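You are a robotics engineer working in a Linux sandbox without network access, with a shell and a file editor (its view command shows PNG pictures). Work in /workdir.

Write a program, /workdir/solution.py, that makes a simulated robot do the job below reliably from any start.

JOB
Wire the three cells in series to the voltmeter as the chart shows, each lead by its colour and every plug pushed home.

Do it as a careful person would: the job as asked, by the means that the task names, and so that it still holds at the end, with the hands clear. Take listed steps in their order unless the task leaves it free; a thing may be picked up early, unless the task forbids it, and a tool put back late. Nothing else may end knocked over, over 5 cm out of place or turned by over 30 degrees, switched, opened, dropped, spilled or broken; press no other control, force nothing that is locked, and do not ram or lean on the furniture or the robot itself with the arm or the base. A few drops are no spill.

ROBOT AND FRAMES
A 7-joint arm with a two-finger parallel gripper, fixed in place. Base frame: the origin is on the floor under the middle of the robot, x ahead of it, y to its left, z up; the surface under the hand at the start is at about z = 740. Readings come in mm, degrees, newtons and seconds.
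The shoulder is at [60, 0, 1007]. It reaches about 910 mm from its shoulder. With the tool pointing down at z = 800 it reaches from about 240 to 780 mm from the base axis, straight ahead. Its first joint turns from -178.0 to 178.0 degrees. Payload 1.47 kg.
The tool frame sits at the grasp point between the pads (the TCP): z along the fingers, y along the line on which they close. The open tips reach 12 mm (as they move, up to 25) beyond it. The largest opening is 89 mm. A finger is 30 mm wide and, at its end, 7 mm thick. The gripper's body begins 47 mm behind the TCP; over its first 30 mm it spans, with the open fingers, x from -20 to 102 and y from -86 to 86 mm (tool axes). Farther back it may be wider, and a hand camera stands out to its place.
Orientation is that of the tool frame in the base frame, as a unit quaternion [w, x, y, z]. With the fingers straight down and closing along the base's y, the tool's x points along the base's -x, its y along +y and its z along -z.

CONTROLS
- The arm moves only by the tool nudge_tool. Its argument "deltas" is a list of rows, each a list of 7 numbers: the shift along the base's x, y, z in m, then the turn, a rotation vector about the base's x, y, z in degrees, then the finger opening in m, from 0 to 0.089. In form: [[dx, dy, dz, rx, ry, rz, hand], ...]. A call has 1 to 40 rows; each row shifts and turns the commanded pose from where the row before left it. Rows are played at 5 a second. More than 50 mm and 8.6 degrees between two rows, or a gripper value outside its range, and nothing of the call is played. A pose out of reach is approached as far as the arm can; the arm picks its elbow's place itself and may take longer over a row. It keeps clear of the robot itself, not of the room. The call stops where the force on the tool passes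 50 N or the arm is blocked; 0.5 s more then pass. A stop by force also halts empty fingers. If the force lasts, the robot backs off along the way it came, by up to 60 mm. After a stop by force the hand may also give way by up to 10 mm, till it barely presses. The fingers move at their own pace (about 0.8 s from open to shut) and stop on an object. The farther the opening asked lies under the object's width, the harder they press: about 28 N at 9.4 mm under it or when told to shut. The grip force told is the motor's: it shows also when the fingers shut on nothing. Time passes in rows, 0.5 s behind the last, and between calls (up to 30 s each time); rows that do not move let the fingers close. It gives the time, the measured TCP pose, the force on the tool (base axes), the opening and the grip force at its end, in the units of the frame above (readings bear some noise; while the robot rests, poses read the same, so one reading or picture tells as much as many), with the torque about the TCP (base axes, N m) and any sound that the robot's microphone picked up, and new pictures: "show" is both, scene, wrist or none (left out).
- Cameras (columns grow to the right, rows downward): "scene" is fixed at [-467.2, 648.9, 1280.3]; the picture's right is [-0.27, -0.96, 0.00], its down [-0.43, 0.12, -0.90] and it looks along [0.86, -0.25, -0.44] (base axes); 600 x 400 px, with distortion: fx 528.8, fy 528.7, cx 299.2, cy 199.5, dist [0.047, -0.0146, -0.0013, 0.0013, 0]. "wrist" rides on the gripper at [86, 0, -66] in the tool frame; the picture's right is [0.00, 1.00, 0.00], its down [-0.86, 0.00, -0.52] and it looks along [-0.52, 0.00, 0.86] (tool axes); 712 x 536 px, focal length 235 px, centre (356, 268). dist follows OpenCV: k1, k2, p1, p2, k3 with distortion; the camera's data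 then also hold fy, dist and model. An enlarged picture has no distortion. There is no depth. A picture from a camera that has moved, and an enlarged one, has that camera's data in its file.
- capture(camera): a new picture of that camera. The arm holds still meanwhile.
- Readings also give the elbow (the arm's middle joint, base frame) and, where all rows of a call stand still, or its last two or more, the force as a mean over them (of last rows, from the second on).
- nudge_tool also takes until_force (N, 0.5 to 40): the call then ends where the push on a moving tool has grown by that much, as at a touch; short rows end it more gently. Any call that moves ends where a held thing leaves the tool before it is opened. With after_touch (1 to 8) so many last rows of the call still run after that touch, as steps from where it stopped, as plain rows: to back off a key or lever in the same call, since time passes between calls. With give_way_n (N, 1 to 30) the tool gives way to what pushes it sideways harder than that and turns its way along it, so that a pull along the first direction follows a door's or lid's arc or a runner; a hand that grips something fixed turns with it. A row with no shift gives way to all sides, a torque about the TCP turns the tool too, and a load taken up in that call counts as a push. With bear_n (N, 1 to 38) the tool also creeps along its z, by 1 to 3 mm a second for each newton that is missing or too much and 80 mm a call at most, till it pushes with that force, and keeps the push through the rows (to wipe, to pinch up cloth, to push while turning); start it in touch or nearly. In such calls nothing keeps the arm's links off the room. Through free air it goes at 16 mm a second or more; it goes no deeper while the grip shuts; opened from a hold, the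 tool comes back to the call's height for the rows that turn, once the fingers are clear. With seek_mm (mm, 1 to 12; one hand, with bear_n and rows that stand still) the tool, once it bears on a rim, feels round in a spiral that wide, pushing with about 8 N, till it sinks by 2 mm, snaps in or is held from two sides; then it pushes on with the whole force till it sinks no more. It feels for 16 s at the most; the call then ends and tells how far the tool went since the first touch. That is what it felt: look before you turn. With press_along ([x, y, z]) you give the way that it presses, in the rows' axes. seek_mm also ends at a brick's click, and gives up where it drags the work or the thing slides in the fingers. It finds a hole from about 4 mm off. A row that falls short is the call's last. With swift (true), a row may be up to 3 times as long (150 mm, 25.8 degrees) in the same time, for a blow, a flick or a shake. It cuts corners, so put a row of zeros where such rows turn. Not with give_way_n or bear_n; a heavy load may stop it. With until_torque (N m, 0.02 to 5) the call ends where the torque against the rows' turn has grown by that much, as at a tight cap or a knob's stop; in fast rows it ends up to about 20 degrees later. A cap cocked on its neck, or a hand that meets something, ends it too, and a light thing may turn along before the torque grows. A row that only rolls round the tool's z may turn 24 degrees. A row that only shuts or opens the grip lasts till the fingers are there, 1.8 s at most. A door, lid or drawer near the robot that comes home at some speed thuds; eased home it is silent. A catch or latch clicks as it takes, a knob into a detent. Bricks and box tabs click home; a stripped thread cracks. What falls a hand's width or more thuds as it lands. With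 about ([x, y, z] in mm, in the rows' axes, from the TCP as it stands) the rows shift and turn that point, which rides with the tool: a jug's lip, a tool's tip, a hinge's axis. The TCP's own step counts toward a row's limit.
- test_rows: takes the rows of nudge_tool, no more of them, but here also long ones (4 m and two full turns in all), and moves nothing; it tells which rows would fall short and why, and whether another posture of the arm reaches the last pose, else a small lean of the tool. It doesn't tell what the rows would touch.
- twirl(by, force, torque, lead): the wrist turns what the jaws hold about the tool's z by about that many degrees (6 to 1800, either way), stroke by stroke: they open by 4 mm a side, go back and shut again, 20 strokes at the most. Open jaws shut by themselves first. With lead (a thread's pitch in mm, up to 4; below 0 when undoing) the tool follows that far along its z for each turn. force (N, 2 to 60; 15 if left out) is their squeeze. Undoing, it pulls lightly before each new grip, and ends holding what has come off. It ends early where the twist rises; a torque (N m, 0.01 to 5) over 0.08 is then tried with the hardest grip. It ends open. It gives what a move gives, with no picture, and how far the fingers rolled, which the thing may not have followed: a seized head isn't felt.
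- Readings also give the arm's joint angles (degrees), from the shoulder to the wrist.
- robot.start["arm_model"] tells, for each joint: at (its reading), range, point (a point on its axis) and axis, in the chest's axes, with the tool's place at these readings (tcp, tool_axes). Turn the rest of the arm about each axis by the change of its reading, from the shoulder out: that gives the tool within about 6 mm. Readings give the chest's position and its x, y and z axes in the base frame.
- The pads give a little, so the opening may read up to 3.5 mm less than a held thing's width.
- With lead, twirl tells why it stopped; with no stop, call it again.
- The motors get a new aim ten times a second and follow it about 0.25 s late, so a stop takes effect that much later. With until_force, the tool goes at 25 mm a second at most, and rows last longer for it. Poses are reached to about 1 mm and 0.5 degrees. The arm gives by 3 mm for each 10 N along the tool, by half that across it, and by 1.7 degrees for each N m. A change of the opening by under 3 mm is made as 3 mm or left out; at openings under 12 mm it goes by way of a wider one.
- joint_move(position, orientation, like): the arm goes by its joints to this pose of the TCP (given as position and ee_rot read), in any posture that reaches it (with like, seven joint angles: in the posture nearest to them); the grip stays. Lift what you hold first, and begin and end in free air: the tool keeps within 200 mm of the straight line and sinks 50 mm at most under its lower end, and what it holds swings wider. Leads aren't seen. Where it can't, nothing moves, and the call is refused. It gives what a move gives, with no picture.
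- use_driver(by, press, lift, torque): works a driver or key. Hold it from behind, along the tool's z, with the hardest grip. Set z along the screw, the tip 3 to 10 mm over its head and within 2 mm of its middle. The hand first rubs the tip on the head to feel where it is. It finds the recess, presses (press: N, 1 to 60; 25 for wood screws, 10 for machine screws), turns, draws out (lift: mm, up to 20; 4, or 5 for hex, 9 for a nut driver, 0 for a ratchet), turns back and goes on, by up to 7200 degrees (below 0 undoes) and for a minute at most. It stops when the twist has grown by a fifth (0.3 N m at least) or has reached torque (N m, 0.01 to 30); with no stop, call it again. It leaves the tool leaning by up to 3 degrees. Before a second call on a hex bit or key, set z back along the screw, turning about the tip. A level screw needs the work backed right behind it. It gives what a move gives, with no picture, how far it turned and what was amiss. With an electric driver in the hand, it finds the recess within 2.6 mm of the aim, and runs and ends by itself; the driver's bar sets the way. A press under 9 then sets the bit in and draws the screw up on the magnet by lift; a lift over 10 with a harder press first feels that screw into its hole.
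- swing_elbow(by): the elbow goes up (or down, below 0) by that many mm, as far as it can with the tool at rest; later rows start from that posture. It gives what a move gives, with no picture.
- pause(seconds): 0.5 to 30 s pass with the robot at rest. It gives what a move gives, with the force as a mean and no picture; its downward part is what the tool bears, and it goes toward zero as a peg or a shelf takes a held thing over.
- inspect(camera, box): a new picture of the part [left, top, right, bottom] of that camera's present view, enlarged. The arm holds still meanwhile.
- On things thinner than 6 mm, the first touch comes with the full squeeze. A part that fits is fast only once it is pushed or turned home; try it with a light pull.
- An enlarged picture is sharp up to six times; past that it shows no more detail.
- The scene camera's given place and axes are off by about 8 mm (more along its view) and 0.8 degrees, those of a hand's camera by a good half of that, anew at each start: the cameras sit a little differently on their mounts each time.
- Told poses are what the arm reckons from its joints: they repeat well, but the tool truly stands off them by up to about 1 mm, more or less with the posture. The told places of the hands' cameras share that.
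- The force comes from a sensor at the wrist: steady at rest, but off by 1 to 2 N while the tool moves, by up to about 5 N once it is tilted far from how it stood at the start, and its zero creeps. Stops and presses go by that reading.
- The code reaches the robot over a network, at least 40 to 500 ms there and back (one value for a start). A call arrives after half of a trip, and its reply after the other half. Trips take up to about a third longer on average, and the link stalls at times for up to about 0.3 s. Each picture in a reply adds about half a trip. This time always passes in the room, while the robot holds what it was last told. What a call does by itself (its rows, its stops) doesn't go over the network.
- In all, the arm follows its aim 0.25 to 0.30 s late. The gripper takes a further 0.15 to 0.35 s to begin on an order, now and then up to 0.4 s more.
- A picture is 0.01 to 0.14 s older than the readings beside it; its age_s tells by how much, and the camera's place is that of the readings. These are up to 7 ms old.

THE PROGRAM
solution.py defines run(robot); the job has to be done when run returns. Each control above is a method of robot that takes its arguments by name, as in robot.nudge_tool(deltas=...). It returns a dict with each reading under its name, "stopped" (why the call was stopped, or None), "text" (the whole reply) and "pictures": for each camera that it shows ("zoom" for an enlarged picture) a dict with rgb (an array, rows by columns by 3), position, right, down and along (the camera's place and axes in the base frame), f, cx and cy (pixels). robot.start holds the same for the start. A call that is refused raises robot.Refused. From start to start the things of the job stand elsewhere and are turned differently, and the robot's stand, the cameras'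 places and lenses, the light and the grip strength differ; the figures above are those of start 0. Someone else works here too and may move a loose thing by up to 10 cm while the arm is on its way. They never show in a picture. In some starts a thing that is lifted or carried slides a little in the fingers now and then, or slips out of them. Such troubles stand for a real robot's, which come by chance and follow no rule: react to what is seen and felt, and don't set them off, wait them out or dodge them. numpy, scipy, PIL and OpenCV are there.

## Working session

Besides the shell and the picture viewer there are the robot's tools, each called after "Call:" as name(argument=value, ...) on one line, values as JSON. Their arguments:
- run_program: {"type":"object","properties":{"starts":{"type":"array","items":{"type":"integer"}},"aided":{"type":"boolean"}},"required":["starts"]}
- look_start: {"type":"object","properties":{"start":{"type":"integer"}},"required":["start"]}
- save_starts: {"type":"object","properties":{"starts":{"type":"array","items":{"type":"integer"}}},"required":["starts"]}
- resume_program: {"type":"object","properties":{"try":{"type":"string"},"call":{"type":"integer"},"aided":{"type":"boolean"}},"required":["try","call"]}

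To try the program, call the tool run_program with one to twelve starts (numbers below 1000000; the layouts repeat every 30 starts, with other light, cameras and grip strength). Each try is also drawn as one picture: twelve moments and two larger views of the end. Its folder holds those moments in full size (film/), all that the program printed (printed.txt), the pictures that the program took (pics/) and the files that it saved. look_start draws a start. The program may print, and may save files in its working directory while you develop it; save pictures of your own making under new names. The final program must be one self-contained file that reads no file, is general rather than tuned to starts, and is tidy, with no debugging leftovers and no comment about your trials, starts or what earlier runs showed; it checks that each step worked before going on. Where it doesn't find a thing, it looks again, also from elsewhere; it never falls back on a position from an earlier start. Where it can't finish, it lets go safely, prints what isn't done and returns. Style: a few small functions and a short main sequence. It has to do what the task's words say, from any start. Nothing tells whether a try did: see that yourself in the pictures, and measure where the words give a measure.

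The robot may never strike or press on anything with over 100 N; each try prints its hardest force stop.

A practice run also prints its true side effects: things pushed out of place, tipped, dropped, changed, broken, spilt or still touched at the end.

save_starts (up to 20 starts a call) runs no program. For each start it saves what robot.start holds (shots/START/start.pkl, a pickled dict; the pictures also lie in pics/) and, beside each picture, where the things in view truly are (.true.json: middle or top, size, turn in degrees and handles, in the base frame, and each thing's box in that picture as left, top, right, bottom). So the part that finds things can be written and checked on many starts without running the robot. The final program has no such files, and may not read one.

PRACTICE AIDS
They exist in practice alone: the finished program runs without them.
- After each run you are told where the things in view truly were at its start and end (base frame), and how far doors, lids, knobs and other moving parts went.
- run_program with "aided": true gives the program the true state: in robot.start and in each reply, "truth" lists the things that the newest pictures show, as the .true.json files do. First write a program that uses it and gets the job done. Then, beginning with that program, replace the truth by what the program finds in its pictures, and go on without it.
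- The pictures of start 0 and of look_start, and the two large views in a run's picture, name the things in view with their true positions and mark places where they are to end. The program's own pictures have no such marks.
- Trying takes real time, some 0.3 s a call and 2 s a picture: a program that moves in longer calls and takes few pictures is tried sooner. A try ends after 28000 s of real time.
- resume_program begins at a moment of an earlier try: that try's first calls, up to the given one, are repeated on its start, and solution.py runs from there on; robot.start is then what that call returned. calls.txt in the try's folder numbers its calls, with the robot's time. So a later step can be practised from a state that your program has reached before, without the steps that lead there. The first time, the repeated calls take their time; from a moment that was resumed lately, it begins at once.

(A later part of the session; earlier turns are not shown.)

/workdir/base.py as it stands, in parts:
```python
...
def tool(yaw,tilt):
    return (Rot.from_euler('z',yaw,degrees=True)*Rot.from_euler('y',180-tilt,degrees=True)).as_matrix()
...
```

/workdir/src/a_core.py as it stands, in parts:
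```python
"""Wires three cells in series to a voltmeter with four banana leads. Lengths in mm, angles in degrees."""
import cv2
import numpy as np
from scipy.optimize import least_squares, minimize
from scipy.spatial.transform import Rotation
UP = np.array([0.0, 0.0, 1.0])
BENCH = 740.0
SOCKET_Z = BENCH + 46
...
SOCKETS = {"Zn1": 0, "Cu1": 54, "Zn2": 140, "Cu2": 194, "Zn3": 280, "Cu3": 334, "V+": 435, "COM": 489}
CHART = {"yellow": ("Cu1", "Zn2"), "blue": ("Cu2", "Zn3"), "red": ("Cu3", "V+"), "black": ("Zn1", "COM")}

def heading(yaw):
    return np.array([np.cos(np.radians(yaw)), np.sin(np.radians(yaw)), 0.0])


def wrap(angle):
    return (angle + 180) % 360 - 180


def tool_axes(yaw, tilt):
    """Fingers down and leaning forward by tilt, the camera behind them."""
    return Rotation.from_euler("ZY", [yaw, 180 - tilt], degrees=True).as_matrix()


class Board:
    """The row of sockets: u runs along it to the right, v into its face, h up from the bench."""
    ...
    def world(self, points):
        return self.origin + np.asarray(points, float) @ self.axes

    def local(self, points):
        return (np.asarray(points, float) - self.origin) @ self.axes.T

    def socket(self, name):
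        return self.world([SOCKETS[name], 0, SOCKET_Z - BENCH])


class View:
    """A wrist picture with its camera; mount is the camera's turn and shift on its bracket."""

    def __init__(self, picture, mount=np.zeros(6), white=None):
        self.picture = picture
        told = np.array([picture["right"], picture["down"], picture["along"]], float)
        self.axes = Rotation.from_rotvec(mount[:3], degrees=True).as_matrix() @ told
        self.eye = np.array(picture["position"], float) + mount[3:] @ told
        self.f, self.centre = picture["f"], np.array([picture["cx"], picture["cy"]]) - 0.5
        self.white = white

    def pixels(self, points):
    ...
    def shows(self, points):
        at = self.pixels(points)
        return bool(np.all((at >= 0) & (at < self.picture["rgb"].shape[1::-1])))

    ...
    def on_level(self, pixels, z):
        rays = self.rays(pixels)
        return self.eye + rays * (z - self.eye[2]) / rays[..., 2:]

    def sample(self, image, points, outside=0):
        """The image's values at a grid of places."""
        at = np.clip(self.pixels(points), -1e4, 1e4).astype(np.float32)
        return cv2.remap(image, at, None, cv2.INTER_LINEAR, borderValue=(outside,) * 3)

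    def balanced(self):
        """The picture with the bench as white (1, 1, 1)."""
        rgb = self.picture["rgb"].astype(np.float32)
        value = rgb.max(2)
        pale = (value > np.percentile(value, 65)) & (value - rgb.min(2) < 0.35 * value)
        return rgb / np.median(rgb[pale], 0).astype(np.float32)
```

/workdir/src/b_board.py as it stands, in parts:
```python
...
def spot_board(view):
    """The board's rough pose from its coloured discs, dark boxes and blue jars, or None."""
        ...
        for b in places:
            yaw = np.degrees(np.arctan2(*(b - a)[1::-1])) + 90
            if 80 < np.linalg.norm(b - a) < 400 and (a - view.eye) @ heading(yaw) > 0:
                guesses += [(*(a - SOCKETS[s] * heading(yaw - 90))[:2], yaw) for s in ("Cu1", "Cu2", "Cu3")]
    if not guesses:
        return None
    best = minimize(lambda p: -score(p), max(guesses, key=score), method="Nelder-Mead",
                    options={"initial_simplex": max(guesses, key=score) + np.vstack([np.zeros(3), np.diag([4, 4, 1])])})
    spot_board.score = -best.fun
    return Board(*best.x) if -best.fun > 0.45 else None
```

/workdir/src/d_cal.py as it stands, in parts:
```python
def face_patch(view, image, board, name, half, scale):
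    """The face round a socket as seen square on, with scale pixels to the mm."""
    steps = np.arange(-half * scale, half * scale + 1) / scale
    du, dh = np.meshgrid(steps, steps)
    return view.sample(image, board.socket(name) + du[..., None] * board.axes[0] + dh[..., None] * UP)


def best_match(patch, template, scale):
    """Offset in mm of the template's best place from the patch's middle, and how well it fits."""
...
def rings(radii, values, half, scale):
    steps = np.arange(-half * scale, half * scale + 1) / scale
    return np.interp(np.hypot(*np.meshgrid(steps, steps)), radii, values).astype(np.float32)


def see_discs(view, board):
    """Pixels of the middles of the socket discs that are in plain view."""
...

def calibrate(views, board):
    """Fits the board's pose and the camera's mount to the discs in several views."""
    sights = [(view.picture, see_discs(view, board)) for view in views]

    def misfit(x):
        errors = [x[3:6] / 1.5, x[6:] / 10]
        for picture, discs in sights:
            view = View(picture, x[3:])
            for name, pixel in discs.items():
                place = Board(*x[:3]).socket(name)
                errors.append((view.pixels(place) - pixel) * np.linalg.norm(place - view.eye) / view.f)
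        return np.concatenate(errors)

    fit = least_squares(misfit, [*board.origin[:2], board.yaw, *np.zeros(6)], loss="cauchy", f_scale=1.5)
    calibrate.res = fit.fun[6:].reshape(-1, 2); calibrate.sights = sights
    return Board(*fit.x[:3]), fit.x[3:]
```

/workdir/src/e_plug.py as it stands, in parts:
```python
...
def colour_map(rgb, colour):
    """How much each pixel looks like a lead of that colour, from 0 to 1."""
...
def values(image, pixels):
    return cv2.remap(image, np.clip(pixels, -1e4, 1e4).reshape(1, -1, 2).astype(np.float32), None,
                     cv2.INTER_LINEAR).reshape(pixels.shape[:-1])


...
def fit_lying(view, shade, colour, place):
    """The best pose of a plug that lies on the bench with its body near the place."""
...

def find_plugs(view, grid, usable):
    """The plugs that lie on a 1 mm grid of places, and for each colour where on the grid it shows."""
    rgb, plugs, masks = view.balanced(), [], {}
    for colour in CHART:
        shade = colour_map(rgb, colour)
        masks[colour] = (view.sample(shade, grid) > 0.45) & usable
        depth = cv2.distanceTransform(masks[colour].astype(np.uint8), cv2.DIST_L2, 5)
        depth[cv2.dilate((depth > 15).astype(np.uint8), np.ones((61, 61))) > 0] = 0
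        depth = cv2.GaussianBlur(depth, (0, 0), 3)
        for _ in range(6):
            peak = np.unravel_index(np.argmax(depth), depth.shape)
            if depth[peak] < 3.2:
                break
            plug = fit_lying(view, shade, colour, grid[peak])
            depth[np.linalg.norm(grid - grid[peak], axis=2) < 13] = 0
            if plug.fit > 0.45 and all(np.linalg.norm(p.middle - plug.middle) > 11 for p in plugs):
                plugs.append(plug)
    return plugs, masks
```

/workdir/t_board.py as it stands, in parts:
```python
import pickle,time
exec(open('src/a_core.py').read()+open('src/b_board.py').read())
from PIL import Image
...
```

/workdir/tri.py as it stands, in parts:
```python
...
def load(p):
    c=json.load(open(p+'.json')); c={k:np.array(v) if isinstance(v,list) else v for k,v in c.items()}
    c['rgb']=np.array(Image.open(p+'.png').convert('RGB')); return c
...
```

View /workdir/v/a.png

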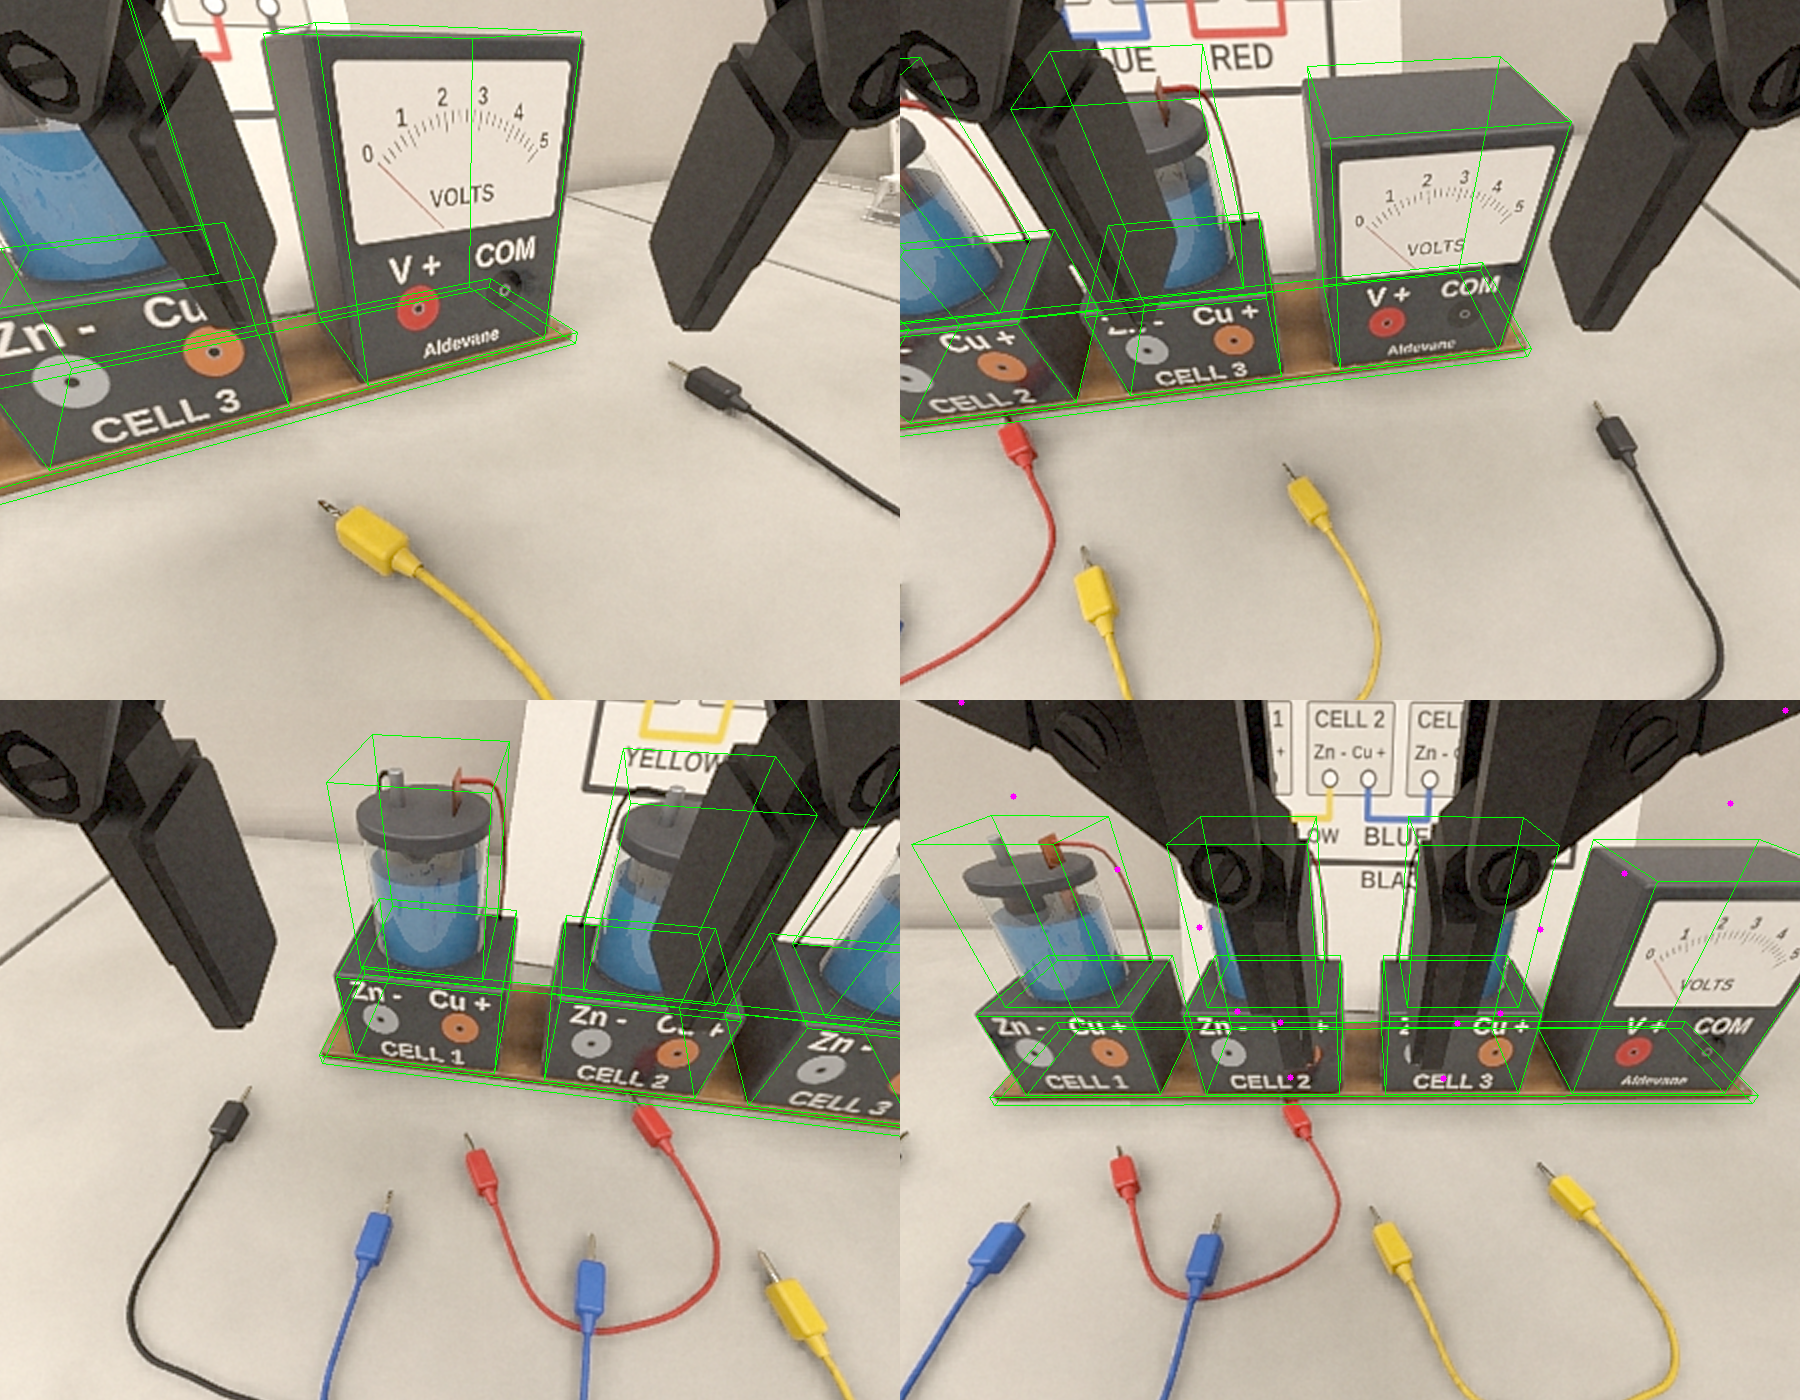

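```bash
cd /workdir; cp -r src src_old; python3 - <<'E'
s=open('src/a_core.py').read()
s=s.replace('''import cv2
import numpy as np
''','''from collections import namedtuple
from itertools import product

import cv2
import numpy as np
''')
s=s.replace('''def heading(yaw):''','''TILT = 15.0

Pose = namedtuple("Pose", "place yaw tilt")


def heading(yaw):''').replace('''"COM")}


TILT''','''"COM")}
TILT''')
s=s.replace('''    def socket(self, name):
        return self.world([SOCKETS[name], 0, SOCKET_Z - BENCH])
''','''    def socket(self, name):
        return self.world([SOCKETS[name], 0, SOCKET_Z - BENCH])

    def pose(self, u, v, h, turn=0.0, tilt=TILT):
        return Pose(self.world([u, v, h]), self.yaw + turn, tilt)
''')
s=s.replace("mount=np.zeros(6), white=None","mount=np.zeros(6)").replace("        self.white = white\n","").replace("np.percentile(value, 65)","np.percentile(value, 75)")
open('src/a_core.py','w').write(s)
E
cat > src/c_arm.py <<'E'


def shifted(pose, offset):
    return pose._replace(place=pose.place + offset)


class Arm:
    """Keeps the commanded pose. Its yaw isn't wrapped, as the wrist can't turn for ever."""

    def __init__(self, robot):
        self.robot, self.reply, self.mount = robot, robot.start, np.zeros(6)
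        self.model = {key: np.array(value, float) for key, value in robot.start["arm_model"].items()}
        self.chest, self.hand = np.array(robot.start["chest position"]), robot.start["opening"]
        self.take_measured(0.0)

    def measured(self):
        w, x, y, z = self.reply["ee_rot"]
        return np.array(self.reply["position"], float), Rotation.from_quat([x, y, z, w]).as_matrix()

    def take_measured(self, near_yaw):
        place, self.axes = self.measured()
        yaw = np.degrees(np.arctan2(-self.axes[0, 1], self.axes[1, 1]))
        self.pose = Pose(place, near_yaw + wrap(yaw - near_yaw), np.degrees(np.arcsin(-self.axes[2, 0])))

    def bearing(self, place):
        x, y, _ = place - self.chest - self.model["point"][0]
        return np.degrees(np.arctan2(y, x))

    def tool_at(self, joints):
        turns = Rotation.from_rotvec(self.model["axis"] * (joints - self.model["at"])[:, None], degrees=True)
        place, axes = self.model["tcp"], self.model["tool_axes"].T
        for point, turn in zip(self.model["point"][::-1], turns.as_matrix()[::-1]):
            place, axes = point + turn @ (place - point), turn @ axes
        return self.chest + place, axes

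    def posture(self, pose, side):
        """Joint angles for a pose with the wrist wound to one side (-1 or 1), and their strain (under 1 is easy)."""
        roll = 180 * side - pose.yaw + self.bearing(pose.place)
        if abs(roll) > 235:
            return None, np.inf
        wanted = tool_axes(pose.yaw, pose.tilt)

        def misfit(joints):
            place, axes = self.tool_at(joints)
            return [*(place - pose.place), *(200 * (axes - wanted).ravel()), joints[2] / 60, joints[4] / 60,
                    max(joints[3] - 145, 0) / 12, max(abs(joints[6]) - 160, 0) / 8]

        guess = [self.bearing(pose.place), 20, 0, 100, 0, 80, np.clip(roll, -160, 160)]
        fit = least_squares(misfit, guess, method="lm", max_nfev=400, ftol=1e-3)
        return fit.x, np.linalg.norm(fit.fun)

    def swing(self, pose, side):
        """Goes by the joints to a pose high over the bench."""
        x, y, z, w = Rotation.from_matrix(tool_axes(pose.yaw, pose.tilt)).as_quat()
        self.reply = self.robot.joint_move(position=pose.place.tolist(), orientation=[w, x, y, z],
                                           like=self.posture(pose, side)[0].tolist())
        self.take_measured(pose.yaw)
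        return np.linalg.norm(self.pose.place - pose.place) < 5

    def rows(self, poses, step):
        rows, last, axes = [], self.pose, self.axes
        for pose in poses:
            shift, yaw, tilt = (to - since for to, since in zip(pose, last))
            count = int(max(np.linalg.norm(shift) / step, np.hypot(yaw, tilt) / 7)) + 1
            for part in np.arange(1, count + 1) / count:
                to_axes = tool_axes(last.yaw + part * yaw, last.tilt + part * tilt)
                turn = Rotation.from_matrix(to_axes @ axes.T).as_rotvec(degrees=True)
                rows.append([*(shift / count / 1000), *turn, self.hand / 1000])
                axes = to_axes
            last = pose
        return rows

    def go(self, *poses, step=35, **options):
        """Moves through the poses and tells whether it got there."""
        rows = self.rows(poses, step)
        for first in range(0, len(rows), 40):
            self.reply = self.robot.nudge_tool(deltas=rows[first:first + 40], **options)
            if self.reply["stopped"]:
                break
        (place, axes), wanted = self.measured(), tool_axes(*poses[-1][1:])
        short = np.linalg.norm(place - poses[-1].place) > 4 + 0.4 * self.force() or np.abs(axes - wanted).max() > 0.06
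        dev_move(self, poses, short, options)  #DEV
        if self.reply["stopped"] or short:
            self.take_measured((self.pose.yaw + poses[-1].yaw) / 2)
            return False
        self.pose, self.axes = poses[-1], wanted
        return True

    def shift(self, offset, **options):
        return self.go(shifted(self.pose, offset), **options)

    def force(self):
        return np.linalg.norm(self.reply["wrist_force"])

    def grip(self, opening):
        """Drives the fingers to an opening and tells the one that they reach."""
        self.hand = opening
        self.reply = self.robot.nudge_tool(deltas=[[0, 0, 0, 0, 0, 0, opening / 1000]] * 3)
        return self.reply["opening"]

    def look(self):
        self.reply = self.robot.capture(camera="wrist")
        return View(self.reply["pictures"]["wrist"], self.mount)

    def zoom(self, place, radius):
        """An enlarged picture of what lies within the radius of a place."""
        ...
E
cat > t_ik.py <<'E'
import pickle,time,types
for f in ('a_core','b_board','c_arm'): exec(open(f'src/{f}.py').read())
np.set_printoptions(precision=0,suppress=True,linewidth=160)
B=pickle.load(open('boards.pkl','rb'))
for s in (2,):
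    st=pickle.load(open(f'shots/{s}/start.pkl','rb')); arm=Arm(types.SimpleNamespace(start=st))
    log,b0=pickle.load(open(f'runs/010_start{s}/log.pkl','rb'))
    print(log[1][2].keys(), {k:v for k,v in log[1][1].items() if k!='rgb'})
    for t,p,r in log[3:]:
        pl,ax=arm.tool_at(np.array(r['joint angles'])); arm.reply=r; print(t,r['joint angles'],pl-r['position'],np.abs(ax-arm.measured()[1]).max().round(3))
for s in (5,26):
    st=pickle.load(open(f'shots/{s}/start.pkl','rb')); arm=Arm(types.SimpleNamespace(start=st))
    b=Board(*B[s]); t0=time.time()
    for n,u in SOCKETS.items():
        p=b.pose(u,-27,69); o=[]
        for side in (-1,1):
            j,c=arm.posture(p,side); o.append(f'{j} {c:.2f}')
        print(s,n,'d=%.0f rho=%.0f'%(p.yaw-arm.bearing(p.place),np.linalg.norm(p.place[:2]-[60,0])),*o)
    print(time.time()-t0)
E
python3 t_ik.py; grep -h -m3 -i "inspect\|capture" runs/010_start2/calls.txt | cut -c1-200; python3 - <<'E'
import json,glob
print({t['centre'][2] for f in glob.glob('/workdir/shots/*/pics/*.true.json') for t in json.load(open(f))['things'] if 'plug' in t['name']})
import pickle
for s in range(0,30,4):
    p=pickle.load(open(f'/workdir/shots/{s}/start.pkl','rb')); w=p['pictures']['wrist']; print(w['f'],w['cx'],w['cy'],w['rgb'].shape,p['position'],p['chest position'],p['arm_model']['point'][0])
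E
```

```text
dict_keys(['stopped', 'time', 'position', 'ee_rot', 'wrist_force', 'torque', 'opening', 'grasp_force', 'joint angles', 'elbow', "joints allow a turn about the tool's z of", 'chest position', 'chest axes', 'truth']) {'position': array([ 395.,  235., 1067.]), 'right': array([-1.,  1., -0.]), 'down': array([1., 1., 1.]), 'along': array([ 0.,  0., -1.]), 'f': 449.1, 'cx': 558.9, 'cy': 474.7, 'age_s': 0.109}
B [-27.4, 65.3, 90.2, 127.4, -79.6, 57.6, -151.8] [-0. -0. -0.] 0.001
D [-45.6, 65.9, 83.7, 132.3, -99.7, 47.7, -129.1] [ 1. -1. -0.] 0.001
C [-50.8, 61.3, 86.2, 119.6, -82.9, 60.2, -126.4] [-1.  1. -0.] 0.002
E [-46.7, 59.6, 94.9, 104.3, -61.2, 82.4, -156.9] [ 0. -0.  0.] 0.001
F [-21.2, 54.0, 97.9, 114.7, -57.1, 77.8, -141.4] [ 0. -1. -0.] 0.001
G [-54.9, 62.5, 108.1, 131.7, -66.7, 71.9, -143.8] [ 0. -0. -0.] 0.002
G1 [-54.9, 62.5, 108.1, 131.7, -66.7, 71.9, -143.8] [ 0. -0. -0.] 0.002
5 Zn1 d=-26 rho=668 [  77.   40.   -6.   91.   -6.   36. -148.] 0.14 [120.  73. -75.  86.  73.  62. 173.] 2.43
5 Cu1 d=-22 rho=646 [  72.   36.   -5.   98.   -5.   32. -152.] 0.13 [118.  65. -69.  93.  68.  55. 168.] 1.89
5 Zn2 d=-14 rho=619 [  62.   31.   -3.  107.   -6.   28. -160.] 0.10 [106.  48. -54. 103.  52.  41. 164.] 1.33
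5 Cu2 d=-9 rho=608 [  47.   30.    7.  110.  -13.   27. -161.] 0.25 [ 95.  40. -45. 107.  43.  34. 163.] 1.08
5 Zn3 d=-1 rho=600 [  23.   31.   24.  111.  -25.   27. -161.] 0.60 [ 73.  32. -29. 111.  29.  28. 162.] 0.71
5 Cu3 d=4 rho=602 [   8.   34.   34.  110.  -33.   30. -162.] 0.83 [ 58.  30. -18. 111.  21.  27. 161.] 0.49
5 V+ d=13 rho=617 [ -15.   46.   52.  104.  -50.   39. -163.] 1.28 [ 30.  31.   1. 107.   7.  28. 160.] 0.12
5 COM d=18 rho=631 [ -24.   56.   62.   99.  -60.   47. -165.] 1.57 [ 21.  33.   5. 103.   5.  30. 157.] 0.11
0.07130956649780273
26 Zn1 d=-29 rho=583 [  82.   26.   -8.  114.   -9.   27. -141.] 0.20 [138.  68. -78. 108.  75.  58. 169.] 2.15
26 Cu1 d=-24 rho=559 [  77.   23.   -8.  121.   -9.   24. -146.] 0.20 [134.  55. -71. 115.  66.  46. 165.] 1.75
26 Zn2 d=-16 rho=529 [  66.   18.   -6.  128.   -7.   20. -157.] 0.16 [120.  35. -59. 125.  50.  30. 163.] 1.33
26 Cu2 d=-10 rho=518 [  50.   16.    4.  131.  -11.   18. -160.] 0.20 [107.  26. -51. 129.  41.  24. 162.] 1.12
26 Zn3 d=-0 rho=510 [  12.   18.   31.  132.  -25.   19. -161.] 0.68 [ 79.  18. -32. 132.  26.  19. 162.] 0.71
26 Cu3 d=6 rho=512 [  -8.   22.   44.  131.  -34.   21. -162.] 0.95 [ 55.  16. -16. 132.  17.  18. 161.] 0.40
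26 V+ d=17 rho=532 [ -34.   37.   60.  124.  -52.   32. -163.] 1.37 [ 21.  18.   6. 128.   8.  20. 155.] 0.16
26 COM d=22 rho=550 [ -43.   49.   68.  118.  -62.   41. -164.] 1.62 [ 14.  21.   7. 123.   9.  22. 149.] 0.19
0.06265068054199219
2 4.1 s capture
3 4.4 s inspect
4 4.6 s inspect
{747.0, 748.0}
234.6 356.0 268.0 (536, 712, 3) [180.9, 492.0, 1131.0] [0.1, -0.1, 1007.0] [60.0, 0.0, 0.0]
234.6 356.0 268.0 (536, 712, 3) [98.3, 442.0, 1138.3] [0.1, -0.2, 1006.9] [60.0, 0.0, 0.0]
234.6 356.0 268.0 (536, 712, 3) [165.8, 485.9, 1060.7] [-0.0, 0.1, 1006.9] [60.0, 0.0, 0.0]
234.6 356.0 268.0 (536, 712, 3) [148.1, 371.5, 1060.5] [0.1, -0.0, 1007.2] [60.0, 0.0, 0.0]
234.6 356.0 268.0 (536, 712, 3) [409.3, -39.1, 1070.0] [0.1, -0.1, 1007.0] [60.0, 0.0, 0.0]
234.6 356.0 268.0 (536, 712, 3) [265.1, 403.4, 1111.1] [0.1, 0.2, 1007.1] [60.0, 0.0, 0.0]
234.6 356.0 268.0 (536, 712, 3) [356.9, 397.0, 1103.1] [0.1, 0.1, 1007.0] [60.0, 0.0, 0.0]
234.6 356.0 268.0 (536, 712, 3) [392.2, 153.3, 1065.6] [-0.1, 0.1, 1007.1] [60.0, 0.0, 0.0]
```

```bash
cd /workdir; python3 - <<'E'
s=open('src/c_arm.py').read()
s=s.replace('''        ...
''','''        tcp, axes = self.measured()
        start = self.robot.start["pictures"]["wrist"]
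        seen_at_start = self.start[0] + self.start[1] @ axes.T @ (place - tcp)
        view = View(start, self.mount)
        size = np.array(start["rgb"].shape[1::-1])
        half = size * np.clip(radius * view.f / ((seen_at_start - view.eye) @ view.axes[2]) / size[1], 1 / 12, 0.5)
        middle = np.clip(view.pixels(seen_at_start), half, size - half)
        self.reply = self.robot.inspect(camera="wrist", box=[int(b) for b in (*(middle - half), *(middle + half))])
        return View(self.reply["pictures"]["zoom"], self.mount)
''').replace('''        self.take_measured(0.0)
''','''        self.start = self.measured()
        self.take_measured(0.0)
''')
open('src/c_arm.py','w').write(s)
s=open('src/b_board.py').read().replace("    spot_board.score = -best.fun\n","")
open('src/b_board.py','w').write(s)
s=open('src/d_cal.py').read()
s=s[:s.index('def calibrate')]+'''def see_fingers(arm):
    """The point between the fingertips, a picture of it and the pixel column at which it shows."""
    tcp, axes = arm.measured()
    middle = tcp + 24 * axes[:, 2]
    view = arm.zoom(middle, 30)
    x, y = np.meshgrid(np.arange(-8.0, 9), np.arange(-20, 20, 0.1), indexing="ij")
    points = middle + x[..., None] * axes[:, 0] + y[..., None] * axes[:, 1]
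    dark = view.sample(view.balanced().max(2), points) < 0.5
    left, right = np.where(dark & (y < -3), y, -20).max(1), np.where(dark & (y > 3), y, 20).min(1)
    plain = abs(right - left - arm.hand) < 3
    dev("gap", plain.sum(), np.median((right - left)[plain]), np.median((left + right)[plain]) / 2, np.std((left + right)[plain]) / 2)  #DEV
    if plain.sum() < 4:
        return []
    return [(middle, view.picture, view.pixels(middle + np.median((left + right)[plain]) / 2 * axes[:, 1])[0])]


def calibrate(views, fingers, board):
    """Fits the board's pose and the camera's mount to the discs in several views and to the fingertips."""
    sights = [(view.picture, see_discs(view, board)) for view in views]

    def misfit(x):
        errors = [x[3:6] / 1.5, x[6:] / 10]
        for picture, discs in sights:
            view = View(picture, x[3:])
            for name, pixel in discs.items():
                place = Board(*x[:3]).socket(name)
                errors.append((view.pixels(place) - pixel) * np.linalg.norm(place - view.eye) / view.f)
        for place, picture, column in fingers:
            view = View(picture, x[3:])
            errors.append(np.repeat(view.pixels(place)[0] - column, 50) * np.linalg.norm(place - view.eye) / view.f)
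        return np.concatenate(errors)

    fit = least_squares(misfit, [*board.origin[:2], board.yaw, *np.zeros(6)], loss="soft_l1", f_scale=1.5)
    dev("cal", fit.x, [len(d) for _, d in sights], fit.fun[6:].std())  #DEV
    return Board(*fit.x[:3]), fit.x[3:], sum(len(discs) for _, discs in sights)


def find_board(arm):
    """Spots the board, then measures it and the camera's mount from nearby."""
    board = spot_board(View(arm.robot.start["pictures"]["wrist"]))
    for bearing in (45, 75, 15, 105, -15):
        if board is not None:
            arm.swing(board.pose(245, -130, HIGH, -20, 0), -1)
            arm.grip(OPEN)
            views = [arm.look()]
            board = spot_board(views[0])
        if board is not None:
            arm.go(board.pose(245, -240, 110, -20, 0))
            fingers = see_fingers(arm)
            for pose in (board.pose(40, -150, 110, -25, 30), board.pose(170, -130, 100, -35, 10),
                         board.pose(400, -170, 190, -45, 5), board.pose(330, -120, 90, -40, 30)):
                arm.go(pose)
                views.append(arm.look())
            for _ in range(2):
                board, arm.mount, count = calibrate([View(view.picture, arm.mount) for view in views], fingers, board)
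            if count >= 10:
                return board
        rise(arm)
        arm.swing(Pose(arm.chest + 420 * heading(bearing) + 100 * UP, bearing - 25, 0), -1)
        board = spot_board(arm.look())
    return None


def rise(arm):
    arm.shift(max(BENCH + HIGH - arm.pose.place[2], 0) * UP)
'''
open('src/d_cal.py','w').write(s)
s=open('src/a_core.py').read()
s=s.replace("TILT = 15.0\n","TILT = 15.0  # the fingers lean forward so that the hand's body stays off the meter\nHIGH = 270.0  # height of the tool at which the arm may swing over everything\nOPEN = 26.0\n")
open('src/a_core.py','w').write(s)
s=open('src/e_plug.py').read()
s=s[:s.index('def find_plugs')]
open('src/e_plug.py','w').write(s)
E
cat > src/f_survey.py <<'E'
# Boxes on the bench as (u, v, h) ranges: base plate, meter, cell stands and jars.
SOLIDS = [((-51, 546), (-3, 110), (0, 8)), ((402, 522), (0, 100), (0, 158))] \
    + [((u - 25, u + 79), (0, 100), (0, 76)) for u in (0, 140, 280)] \
    + [((u - 12, u + 79), (12, 90), (0, 180)) for u in (0, 140, 280)]
BENCH_EDGE = -274


def solids(seated):
    return np.array(SOLIDS + [((SOCKETS[s] - 8, SOCKETS[s] + 8), (-38, 0), (38, 54)) for s in seated], float)


class Sight:
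    """What a view shows of the bench: a map for each colour, with the apparatus and the fingers left out."""

    def __init__(self, view, board, seated):
        rgb = view.balanced()
        free = np.ones(rgb.shape[:2], np.uint8)
        for box in solids(seated) + [-2, 2]:
            corners = np.clip(view.pixels(board.world(list(product(*box)))), -2e4, 2e4)
            cv2.fillConvexPoly(free, cv2.convexHull(corners.round().astype(np.int32)), 0)
        pixels = np.indices(free.shape)[::-1].transpose(1, 2, 0)
        rays = view.rays(pixels)
        free &= board.local(view.on_level(pixels, BENCH))[..., 1] > BENCH_EDGE
        free &= rays @ view.tool[:, 0] < -0.75 * rays @ view.tool[:, 2] if False else 1
        self.view, self.shades = view, {colour: colour_map(rgb, colour) * free for colour in CHART}
E
echo
```

```text
(no output)
```

```bash
cd /workdir; cat > src/f_survey.py <<'E'
# Boxes on the bench as (u, v, h) ranges: base plate, meter, cell stands and jars.
SOLIDS = [((-51, 546), (-3, 110), (0, 8)), ((402, 522), (0, 100), (0, 158))] \
    + [((u - 25, u + 79), (0, 100), (0, 76)) for u in (0, 140, 280)] \
    + [((u - 12, u + 79), (12, 90), (0, 180)) for u in (0, 140, 280)]
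BENCH_EDGE = -274


def solids(seated):
    return np.array(SOLIDS + [((SOCKETS[s] - 8, SOCKETS[s] + 8), (-38, 0), (38, 54)) for s in seated], float)


class Sight:
    """What a view shows on the bench: a map for each colour, without the fingers, the apparatus and the floor."""

    def __init__(self, view, board, seated):
        rgb = view.balanced()
        pixels = np.stack(np.meshgrid(np.arange(1, rgb.shape[1], 3), np.arange(1, rgb.shape[0], 3)), -1)
        across, down = np.moveaxis((pixels - view.centre) / view.f, -1, 0)
        eye, rays = board.local(view.eye), view.rays(pixels) @ board.axes.T
        free = (down < 0.075) | ((abs(across) > 0.2 + 0.9 * down) & (down < 0.7))
        free &= eye[1] - rays[..., 1] * eye[2] / rays[..., 2] > BENCH_EDGE
        for box in solids(seated) + [-2, 2]:
            ends = (box - eye[:, None]) / rays[..., None]
            free &= np.maximum(ends.min(-1).max(-1), 0) > ends.max(-1).min(-1)
        free = cv2.resize(free.astype(np.float32), rgb.shape[1::-1])
        self.view, self.shades = view, {colour: colour_map(rgb, colour) * free for colour in CHART}

    def shade(self, colour, points):
        return values(self.shades[colour], self.view.pixels(points))

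    def others(self, colour, points):
        return np.max([self.shade(other, points) for other in CHART if other != colour], 0)

    def fit(self, colour, place):
        plug = fit_lying(self.view, self.shades[colour], colour, place)
        plug.sight = self
        return plug

    def plugs(self, colour, grid):
        """The plugs of a colour that lie on a 1 mm grid of places."""
        mask = self.view.sample(self.shades[colour], grid) > 0.45
        depth = cv2.GaussianBlur(cv2.distanceTransform(mask.astype(np.uint8), cv2.DIST_L2, 5), (0, 0), 3)
        depth[cv2.dilate((depth > 15).astype(np.uint8), np.ones((61, 61))) > 0] = 0
        found = []
        for _ in range(6):
            peak = np.unravel_index(np.argmax(depth), depth.shape)
            if depth[peak] < 2.8:
                break
            depth[np.linalg.norm(grid - grid[peak], axis=2) < 13] = 0
            found.append(self.fit(colour, grid[peak]))
        return [plug for plug in found if plug.fit > 0.45]


def survey(arm, board, seated):
    """Looks at both halves of the bench; gives the loose plugs and the two sights."""
    stations = sorted([(10, -1), (490, 1)], key=lambda s: abs(s[0] - board.local(arm.pose.place)[0]))
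    found, sights = [], {}
    rise(arm)
    for u, side in stations:
        arm.swing(board.pose(u, -90, HIGH, 0, 0), side)
        sights[u] = Sight(arm.look(), board, seated)
        grid = board.world(np.stack(np.meshgrid(np.arange(u - 290, u + 290), np.arange(BENCH_EDGE, 120), 7), -1)[:, :, 0])
        found += [plug for colour in CHART for plug in sights[u].plugs(colour, grid)]
    loose = []
    for plug in sorted(found, key=lambda plug: -plug.fit):
        alike = [other for other in loose if other.colour == plug.colour]
        if len(alike) < len(set(CHART[plug.colour]) - seated) \
                and all(np.linalg.norm(other.middle - plug.middle) > 19 for other in alike):
            loose.append(plug)
    dev_survey(board, loose, found)  #DEV
    return loose, sights
E
cat > src/g_plan.py <<'E'


# Points on the outside of the hand in the tool frame, from slices given as (least x, most x, half width, z).
HAND = np.array([(x, y, z) for low, high, half, z in [
    (-15, 15, 20, 26), (-15, 15, 24, 8), (-15, 15, 30, -8), (-15, 15, 37, -22), (-18, 18, 54, -40),
    (-20, 110, 54, -64), (-38, 110, 54, -80), (-60, 110, 54, -92), (-60, 110, 54, -135)]
    for x in np.linspace(low, high, 7) for y in np.linspace(-half, half, 9)])
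HELD = np.array([17.0, 0, -23.5])  # a held plug's middle from the tool: ahead, left, up

Grip = namedtuple("Grip", "plug pose cord cost")
Task = namedtuple("Task", "cost grip side socket")


def clearance(board, seated, pose):
    """Least distance between the hand and the apparatus on the way down to a pose."""
    points = board.local(pose.place + HAND @ tool_axes(pose.yaw, pose.tilt).T)
    points = (points + np.arange(0, 70, 12)[:, None, None] * UP).reshape(-1, 1, 3)
    boxes = solids(seated)
    return np.maximum(boxes[..., 0] - points, points - boxes[..., 1]).max(2).min()


def clutter(sight, colour, pose):
    """How much of other leads lies where the fingertips come down; a cord right across counts about 1."""
    ahead, left = np.meshgrid(np.arange(-14, 28, 2), np.arange(-24, 25, 2))
    points = pose.place + ahead[..., None] * heading(pose.yaw) + left[..., None] * heading(pose.yaw + 90)
    points[..., 2] = BENCH + 3
    return sight.others(colour, points).sum() / 40


def holding(board, middle, yaw):
    """The tool's pose that holds a plug with this middle and yaw."""
    return Pose(middle - HELD[0] * heading(yaw) - HELD[2] * UP, board.yaw + wrap(yaw - board.yaw), TILT)


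def body_grip(board, seated, plug):
    pose = holding(board, plug.middle, plug.yaw)
    if clearance(board, seated, pose) < 3:
        return Grip(plug, pose, 0, np.inf)
    covered = plug.sight.others(plug.colour, plug.world(list(product(range(-20, 9, 2), (-3, 0, 3), [8])))).mean()
    return Grip(plug, pose, 0, clutter(plug.sight, plug.colour, pose) + 25 * covered + 4 * max(0.7 - plug.fit, 0))


def cord_grips(board, seated, plug):
    """Grips along the cord behind a plug, by which the plug can be drawn out."""
    point, yaw, grips = plug.world([TAIL, 0, -5]), plug.yaw, []
    turns = np.arange(-36, 37, 3)
    for length in range(8, 170, 8):
        rays = np.array([point - np.arange(4, 22, 2)[:, None] * heading(yaw + turn) for turn in turns])
        seen = plug.sight.shade(plug.colour, rays).mean(1) - abs(turns) / 250
        if seen.max() < 0.1 and length > 60:
            break
        yaw += turns[np.argmax(seen)]
        point = point - 8 * heading(yaw)
        turn = (yaw - board.yaw + 90) % 180 - 90
        pose = Pose(point - 2 * heading(board.yaw + turn) + 25.5 * UP, board.yaw + turn, 4.0)
        if length >= 24 and clearance(board, seated, pose) > 5 and board.local(point)[1] > BENCH_EDGE + 25:
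            grips.append(Grip(plug, pose, length - TAIL, 2 * clutter(plug.sight, plug.colour, pose) + length / 150))
    return sorted(grips, key=lambda grip: grip.cost)[:4]


def in_the_way(board, middle, socket):
    """How much a plug in the socket would keep the hand from one that lies at this place, from 0 to 1."""
    u, v, _ = board.local(middle)
    return np.clip((45 - abs(u - SOCKETS[socket])) / 15, 0, 1) * np.clip((v + 190) / 70, 0, 1)


def strain_cost(arm, pose, side):
    strain = arm.posture(pose, side)[1]
    return strain ** 2 if strain < 1.5 else np.inf


def seating_cost(board, plug, socket, loose):
    """The trouble that seating a plug there makes for the plugs that are still loose."""
    cost, (mate,) = 0.0, set(CHART[plug.colour]) - {socket}
    for other in loose:
        if other.colour != plug.colour:
            cost += 4 * in_the_way(board, other.middle, socket)
        elif other is not plug:
            way = np.sign(SOCKETS[mate] - SOCKETS[socket])
            beyond = way * (board.local(other.middle)[0] - SOCKETS[socket])
            crossed = way * (other.middle - plug.middle) @ board.axes[0] < 0
            cost += 1.5 + 4 * in_the_way(board, other.middle, socket) + 0.7 * (beyond < 0) + 0.7 * crossed
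    return cost


def choose(arm, board, loose, seated, setbacks):
    """The easiest next task: a plug to seat, or else one to lay elsewhere first."""
    tasks = []
    for plug in loose:
        grip = body_grip(board, seated, plug)
        blocking = any(in_the_way(board, plug.middle, s) > 0.3 for s in set(SOCKETS) - seated)
        for side in (-1, 1):
            cost = grip.cost + strain_cost(arm, grip.pose, side)
            tasks.append(Task(cost + (4.5 if blocking else 5.5), grip, side, None))
            for socket in set(CHART[plug.colour]) - seated:
                home = holding(board, board.socket(socket) - SHOULDER_AT * board.axes[1], board.yaw)
                tasks.append(Task(cost + strain_cost(arm, home, side) + seating_cost(board, plug, socket, loose),
                                  grip, side, socket))
            for by_cord in cord_grips(board, seated, plug) if grip.cost > 1.5 or cost > 2 else []:
                tasks.append(Task(6.5 + by_cord.cost + strain_cost(arm, by_cord.pose, side), by_cord, side, None))

    def cost(task):
        return task.cost + 1.5 * sum(np.linalg.norm(place - task.grip.pose.place) < 20 for place in setbacks)

    return min((task for task in tasks if np.isfinite(task.cost)), key=cost, default=None)


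def free_spot(arm, board, task, loose, seated, sights):
    """The tool's pose that lays the held plug where it is easy to take again and in no socket's way."""
    plug = task.grip.plug
    own = [SOCKETS[s] for s in CHART[plug.colour] if s not in seated]

    def lay(u, v):
        middle = board.world([u, v, 7])
        pose = holding(board, middle, arm.bearing(middle) + 8 * task.side)
        cost = clutter(sights[min(sights, key=lambda at: abs(at - u))], plug.colour, pose)
        cost += sum(2 * in_the_way(board, middle, s) for s in SOCKETS if s in seated or SOCKETS[s] not in own)
        cost += sum(3 * (np.linalg.norm(other.middle - middle) < 50) for other in loose if other is not plug)
        cost += np.linalg.norm(middle - plug.middle) / 500 + min(abs(u - at) for at in own) / 250
        for socket in seated & set(CHART[plug.colour]) if plug.colour != "black" else []:
            cost += max(np.linalg.norm(middle - board.socket(socket)) - 200, 0)
        if task.grip.cord:
            pose = Pose(middle - task.grip.cord * board.axes[1] + 22 * UP, board.yaw, task.grip.pose.tilt)
            cost += max(BENCH_EDGE + 30 - (v - task.grip.cord), 0) / 20
        return cost + min(strain_cost(arm, pose, task.side), 9), pose

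    return min((lay(u, v) for u in range(-80, 590, 20) for v in (-85, -125, -165)), key=lambda spot: spot[0])[1]
E
cat > src/h_work.py <<'E'


HOVER = 60.0
SNAG = 10.0  # pull in N at which a carried lead counts as caught


def set_back(board, pose, v):
    """The pose moved away from the board as far as v, if it is nearer."""
    return shifted(pose, min(v - board.local(pose.place)[1], 0) * board.axes[1])


def holds_plug(arm):
    return 11 < arm.reply["opening"] < 16


def pick(arm, board, task, seated):
    """Takes hold of the plug or its cord and lifts it."""
    grip = task.grip
    hover = shifted(grip.pose, HOVER * UP)
    above = set_back(board, shifted(grip.pose, (BENCH + HIGH - 20 - grip.pose.place[2]) * UP), -140)
    if not (arm.swing(above, task.side) and arm.go(set_back(board, hover, -70), hover)):
        return False
    pose, plug = grip.pose, grip.plug
    for _ in range(0 if grip.cord else 3):
        seen = Sight(arm.zoom(plug.middle, 45), board, seated).fit(plug.colour, plug.world([-4, 0, 0]))
        dev_hover(plug, seen)  #DEV
        settled = np.linalg.norm(seen.middle - plug.middle) < 7 and abs(wrap(seen.yaw - plug.yaw)) < 12
        pose, plug = holding(board, seen.middle, seen.yaw), seen
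        if plug.fit < 0.55 or abs(pose.yaw - arm.pose.yaw) > 40 or clearance(board, seated, pose) < 1:
            return False
        if settled:
            break
        arm.go(shifted(pose, HOVER * UP))
    if not grip.cord and clutter(plug.sight, plug.colour, pose) > 0.3:
        pose = shifted(pose, 2.5 * UP)
    arm.go(shifted(pose, 30 * UP), step=15)
    arm.go(pose, step=4, until_force=3)
    if np.linalg.norm(arm.pose.place - pose.place) > 6:
        return False
    arm.grip(0)
    dev("grip", arm.reply["opening"], arm.reply["wrist_force"], arm.measured()[0] - pose.place)  #DEV
    if not (arm.reply["opening"] < 6 if grip.cord else holds_plug(arm)):
        return False
    lifted = shifted(arm.pose, (15 if grip.cord else HOVER) * UP)
    return arm.go(lifted, set_back(board, lifted, -75), step=12, until_force=SNAG)


def lay_down(arm, board, pose):
    """Brings what is held to the pose, coming from the board's side so that a trailing plug points there."""
    height = max(arm.pose.place[2] - pose.place[2], 15)
    if arm.go(shifted(pose, height * UP + 25 * board.axes[1]), step=12, until_force=SNAG):
        arm.go(shifted(pose, 10 * UP), pose, step=8, until_force=4)


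def let_go(arm):
    """Opens the fingers, near the bench if they hold something, and lifts them clear."""
    if arm.hand < OPEN and holds_plug(arm):
        arm.shift(min(BENCH + 31 - arm.pose.place[2], 0) * UP, step=8, until_force=3)
    arm.grip(OPEN)
    arm.shift(45 * UP, step=15)


def see_held(arm, colour):
    """The pin's tip in the tool frame."""
    tcp, axes = arm.measured()
    tip = (HELD + [TIP, 0, 0]) @ tool_axes(0, TILT)
    view = arm.zoom(tcp + axes @ (HELD @ tool_axes(0, TILT)), 32)
    dev_held(arm, view, colour)  #DEV
    return tip


def see_hole(arm, board, name):
    """The socket's hole as the camera sees it from just before it, or None."""
    view = arm.zoom(board.socket(name), 25)
    pale = view.picture["rgb"].min(2).astype(np.float32)
    template = rings([2.2, 2.6, 3.1, 3.5], [0, 1, 1, 0.45], 4, 8)
    (du, dh), fit = best_match(face_patch(view, pale, board, name, 10, 8), template, 8)
    dev("hole", name, du, dh, fit)  #DEV
    return board.socket(name) + du * board.axes[0] + dh * UP if fit > 0.45 else None


def seat(arm, board, name, colour):
    """Pushes the held plug home in the socket and lets go of it; else keeps it in front of the socket."""
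    inward = board.axes[1]

    def to_go(hole):
        tcp, axes = arm.measured()
        return hole - tcp - axes @ tip

    for attempt in range(3):
        if not (arm.go(board.pose(SOCKETS[name], -135, 92, 0, -5), step=12, until_force=SNAG) and holds_plug(arm)):
            return False
        tip = see_held(arm, colour)
        ready = Pose(board.socket(name) - 18 * inward - tool_axes(board.yaw, TILT) @ tip, board.yaw, TILT)
        if not arm.go(ready, step=12, until_force=SNAG):
            return False
        hole = see_hole(arm, board, name)
        if hole is None:
            continue
        arm.shift(to_go(hole) - 6 * inward, step=5)
        dev("aim", to_go(hole) @ board.axes.T)  #DEV
        dev_true_aim(arm, board, name, colour, hole, tip)  #DEV
        arm.go(shifted(arm.pose, to_go(hole) + 12 * inward), step=2, until_force=7)
        dev("poke", to_go(hole) @ board.axes.T, arm.reply["wrist_force"] @ board.axes.T)  #DEV
        if to_go(hole) @ inward > -4.5:
            arm.reply = arm.robot.nudge_tool(deltas=[[0] * 7] * 5, bear_n=20, seek_mm=5, press_along=inward.tolist())
            dev("seek", to_go(hole) @ board.axes.T, arm.reply["wrist_force"] @ board.axes.T, arm.reply["stopped"], extra(arm.reply))  #DEV
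            arm.take_measured(board.yaw)
        else:
            arm.shift((to_go(hole) @ inward + 18 + 12) * inward, step=2, until_force=22)
            dev("push", to_go(hole) @ board.axes.T, arm.reply["wrist_force"] @ board.axes.T, extra(arm.reply))  #DEV
        if to_go(hole) @ inward < -14:
            arm.grip(OPEN)
            return True
        arm.shift(-25 * inward, step=5)
    return False


def run(robot):
    robot = dev_robot(robot)  #DEV
    arm = Arm(robot)
    board = find_board(arm)
    seated, setbacks = set(), []
    for _ in range(14):
        loose, sights = survey(arm, board, seated)
        task = choose(arm, board, loose, seated, setbacks)
        dev_task(board, task)  #DEV
        if task is None:
            break
        setbacks.append(task.grip.pose.place)
        if pick(arm, board, task, seated):
            if task.socket and seat(arm, board, task.socket, task.grip.plug.colour):
                seated.add(task.socket)
            elif task.grip.cord or holds_plug(arm):
                lay_down(arm, board, free_spot(arm, board, task, loose, seated, sights))
        let_go(arm)
        if len(seated) == len(SOCKETS):
            break
    rise(arm)
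    print("seated", sorted(seated))
E
cat > src/z_dev.py <<'E'


import pickle as _pickle
np.set_printoptions(precision=1, suppress=True, linewidth=200)
_D = {"truth": [], "n": 0, "t": 0, "held": [], "log": open("log.txt", "w")}


def _f(x):
    if isinstance(x, (float, np.floating)):
        return f"{x:.2f}"
    return str(x)


def dev(*words):
    print(f"{_D['n']:3d} {_D['t']:5.0f}s", *map(_f, words), file=_D["log"], flush=True)


def extra(reply):
    skip = ("time", "position", "ee_rot", "wrist_force", "torque", "opening", "grasp_force", "joint angles", "elbow",
            "chest position", "chest axes", "joints allow a turn about the tool's z of", "truth")
    return [l[:200] for l in reply["text"].split("\n") if l.split(":")[0] not in skip]


class dev_robot:
    def __init__(self, robot):
        self._r, self.start, self.Refused = robot, robot.start, robot.Refused

    def __getattr__(self, name):
        def call(**k):
            try:
                r = getattr(self._r, name)(**k)
            except self._r.Refused as e:
                dev("REFUSED", name, str(e)[:300])
                raise
            _D["n"] += 1
            _D["t"] = r.get("time", _D["t"])
            if r.get("pictures") and "truth" in r:
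                _D["truth"] = r["truth"]
            if name == "joint_move":
                dev("  swing like", np.round(k["like"]).astype(int), "got", np.round(r["joint angles"]).astype(int), r["stopped"] or "")
            if "heard" in r["text"]:
                dev("  HEARD", [l for l in r["text"].split("\n") if "heard" in l])
            return r
        return call


def dev_move(arm, poses, short, options):
    r = arm.reply
    if r["stopped"] or short or "DEVALL" in globals():
        dev("  move", "SHORT" if short and not r["stopped"] else "", (r["stopped"] or "")[:90], "left", poses[-1].place - r["position"], "F", r["wrist_force"], "J", np.round(r["joint angles"]).astype(int), "o", r["opening"], extra(r) if short and not r["stopped"] else "")


def true_plug(colour, place):
    T = [t for t in _D["truth"] if t["name"] == colour + " banana plug"]
    return min(T, key=lambda t: np.linalg.norm(t["centre"] - place), default=None)


def _err(p):
    t = true_plug(p.colour, p.middle)
    if t is None:
        return ""
    e = (p.middle - t["centre"]) @ p.axes.T
    return f"<{e[0]:.1f},{e[1]:.1f},{e[2]:.0f},{wrap(p.yaw - t['yaw'] - 90):.0f}>"


def dev_survey(board, loose, found):
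    dev("SURVEY", *[f"{p.colour[:3]}({board.local(p.middle)[0]:.0f},{board.local(p.middle)[1]:.0f},{wrap(p.yaw - board.yaw):.0f}) {p.fit:.2f}" for p in sorted(loose, key=lambda p: p.colour)])


def dev_task(board, task):
    if task:
        dev("TASK", task.grip.plug.colour, board.local(task.grip.plug.middle)[:2].round(), "cord" if task.grip.cord else "", "side", task.side, "->", task.socket, "cost", task.cost, "grip", task.grip.cost)


def dev_hover(plug, seen):
    dev("hover", seen.fit, (seen.middle - plug.middle) @ plug.axes.T, wrap(seen.yaw - plug.yaw), _err(seen), "clutter", clutter(seen.sight, seen.colour, Pose(seen.world([-17, 0, 0]), seen.yaw, 0)))


def _in_hand(arm, colour):
    tcp, axes = arm.measured()
    t = true_plug(colour, tcp + 25 * axes[:, 2])
    if t is None:
        return None, None
    return tool_axes(0, TILT) @ axes.T @ (t["centre"] - tcp) - HELD, t


def dev_held(arm, view, colour):
    off, t = _in_hand(arm, colour)
    dev("held", colour, off, t and (t["yaw"], t["tilt"]), "o", arm.reply["opening"], "J", np.round(arm.reply["joint angles"]).astype(int))
    _D["held"].append((_D["n"], colour, view.picture, arm.mount, arm.measured(), t))
    _pickle.dump(_D["held"], open("held.pkl", "wb"))


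def dev_true_aim(arm, board, name, colour, hole, tip):
    pass
E
cat > build.sh <<'E'
#!/bin/bash
cd /workdir
if [ "$1" = final ]; then cat src/[a-y]_*.py | grep -v '#DEV' > solution.py; else cat src/[a-z]_*.py $2 > solution.py; fi
python3 -m py_compile solution.py && wc -l solution.py
E
chmod +x build.sh; echo 'DEVALL=1' > /tmp/all.py; ./build.sh dev
```

```text
851 solution.py
```

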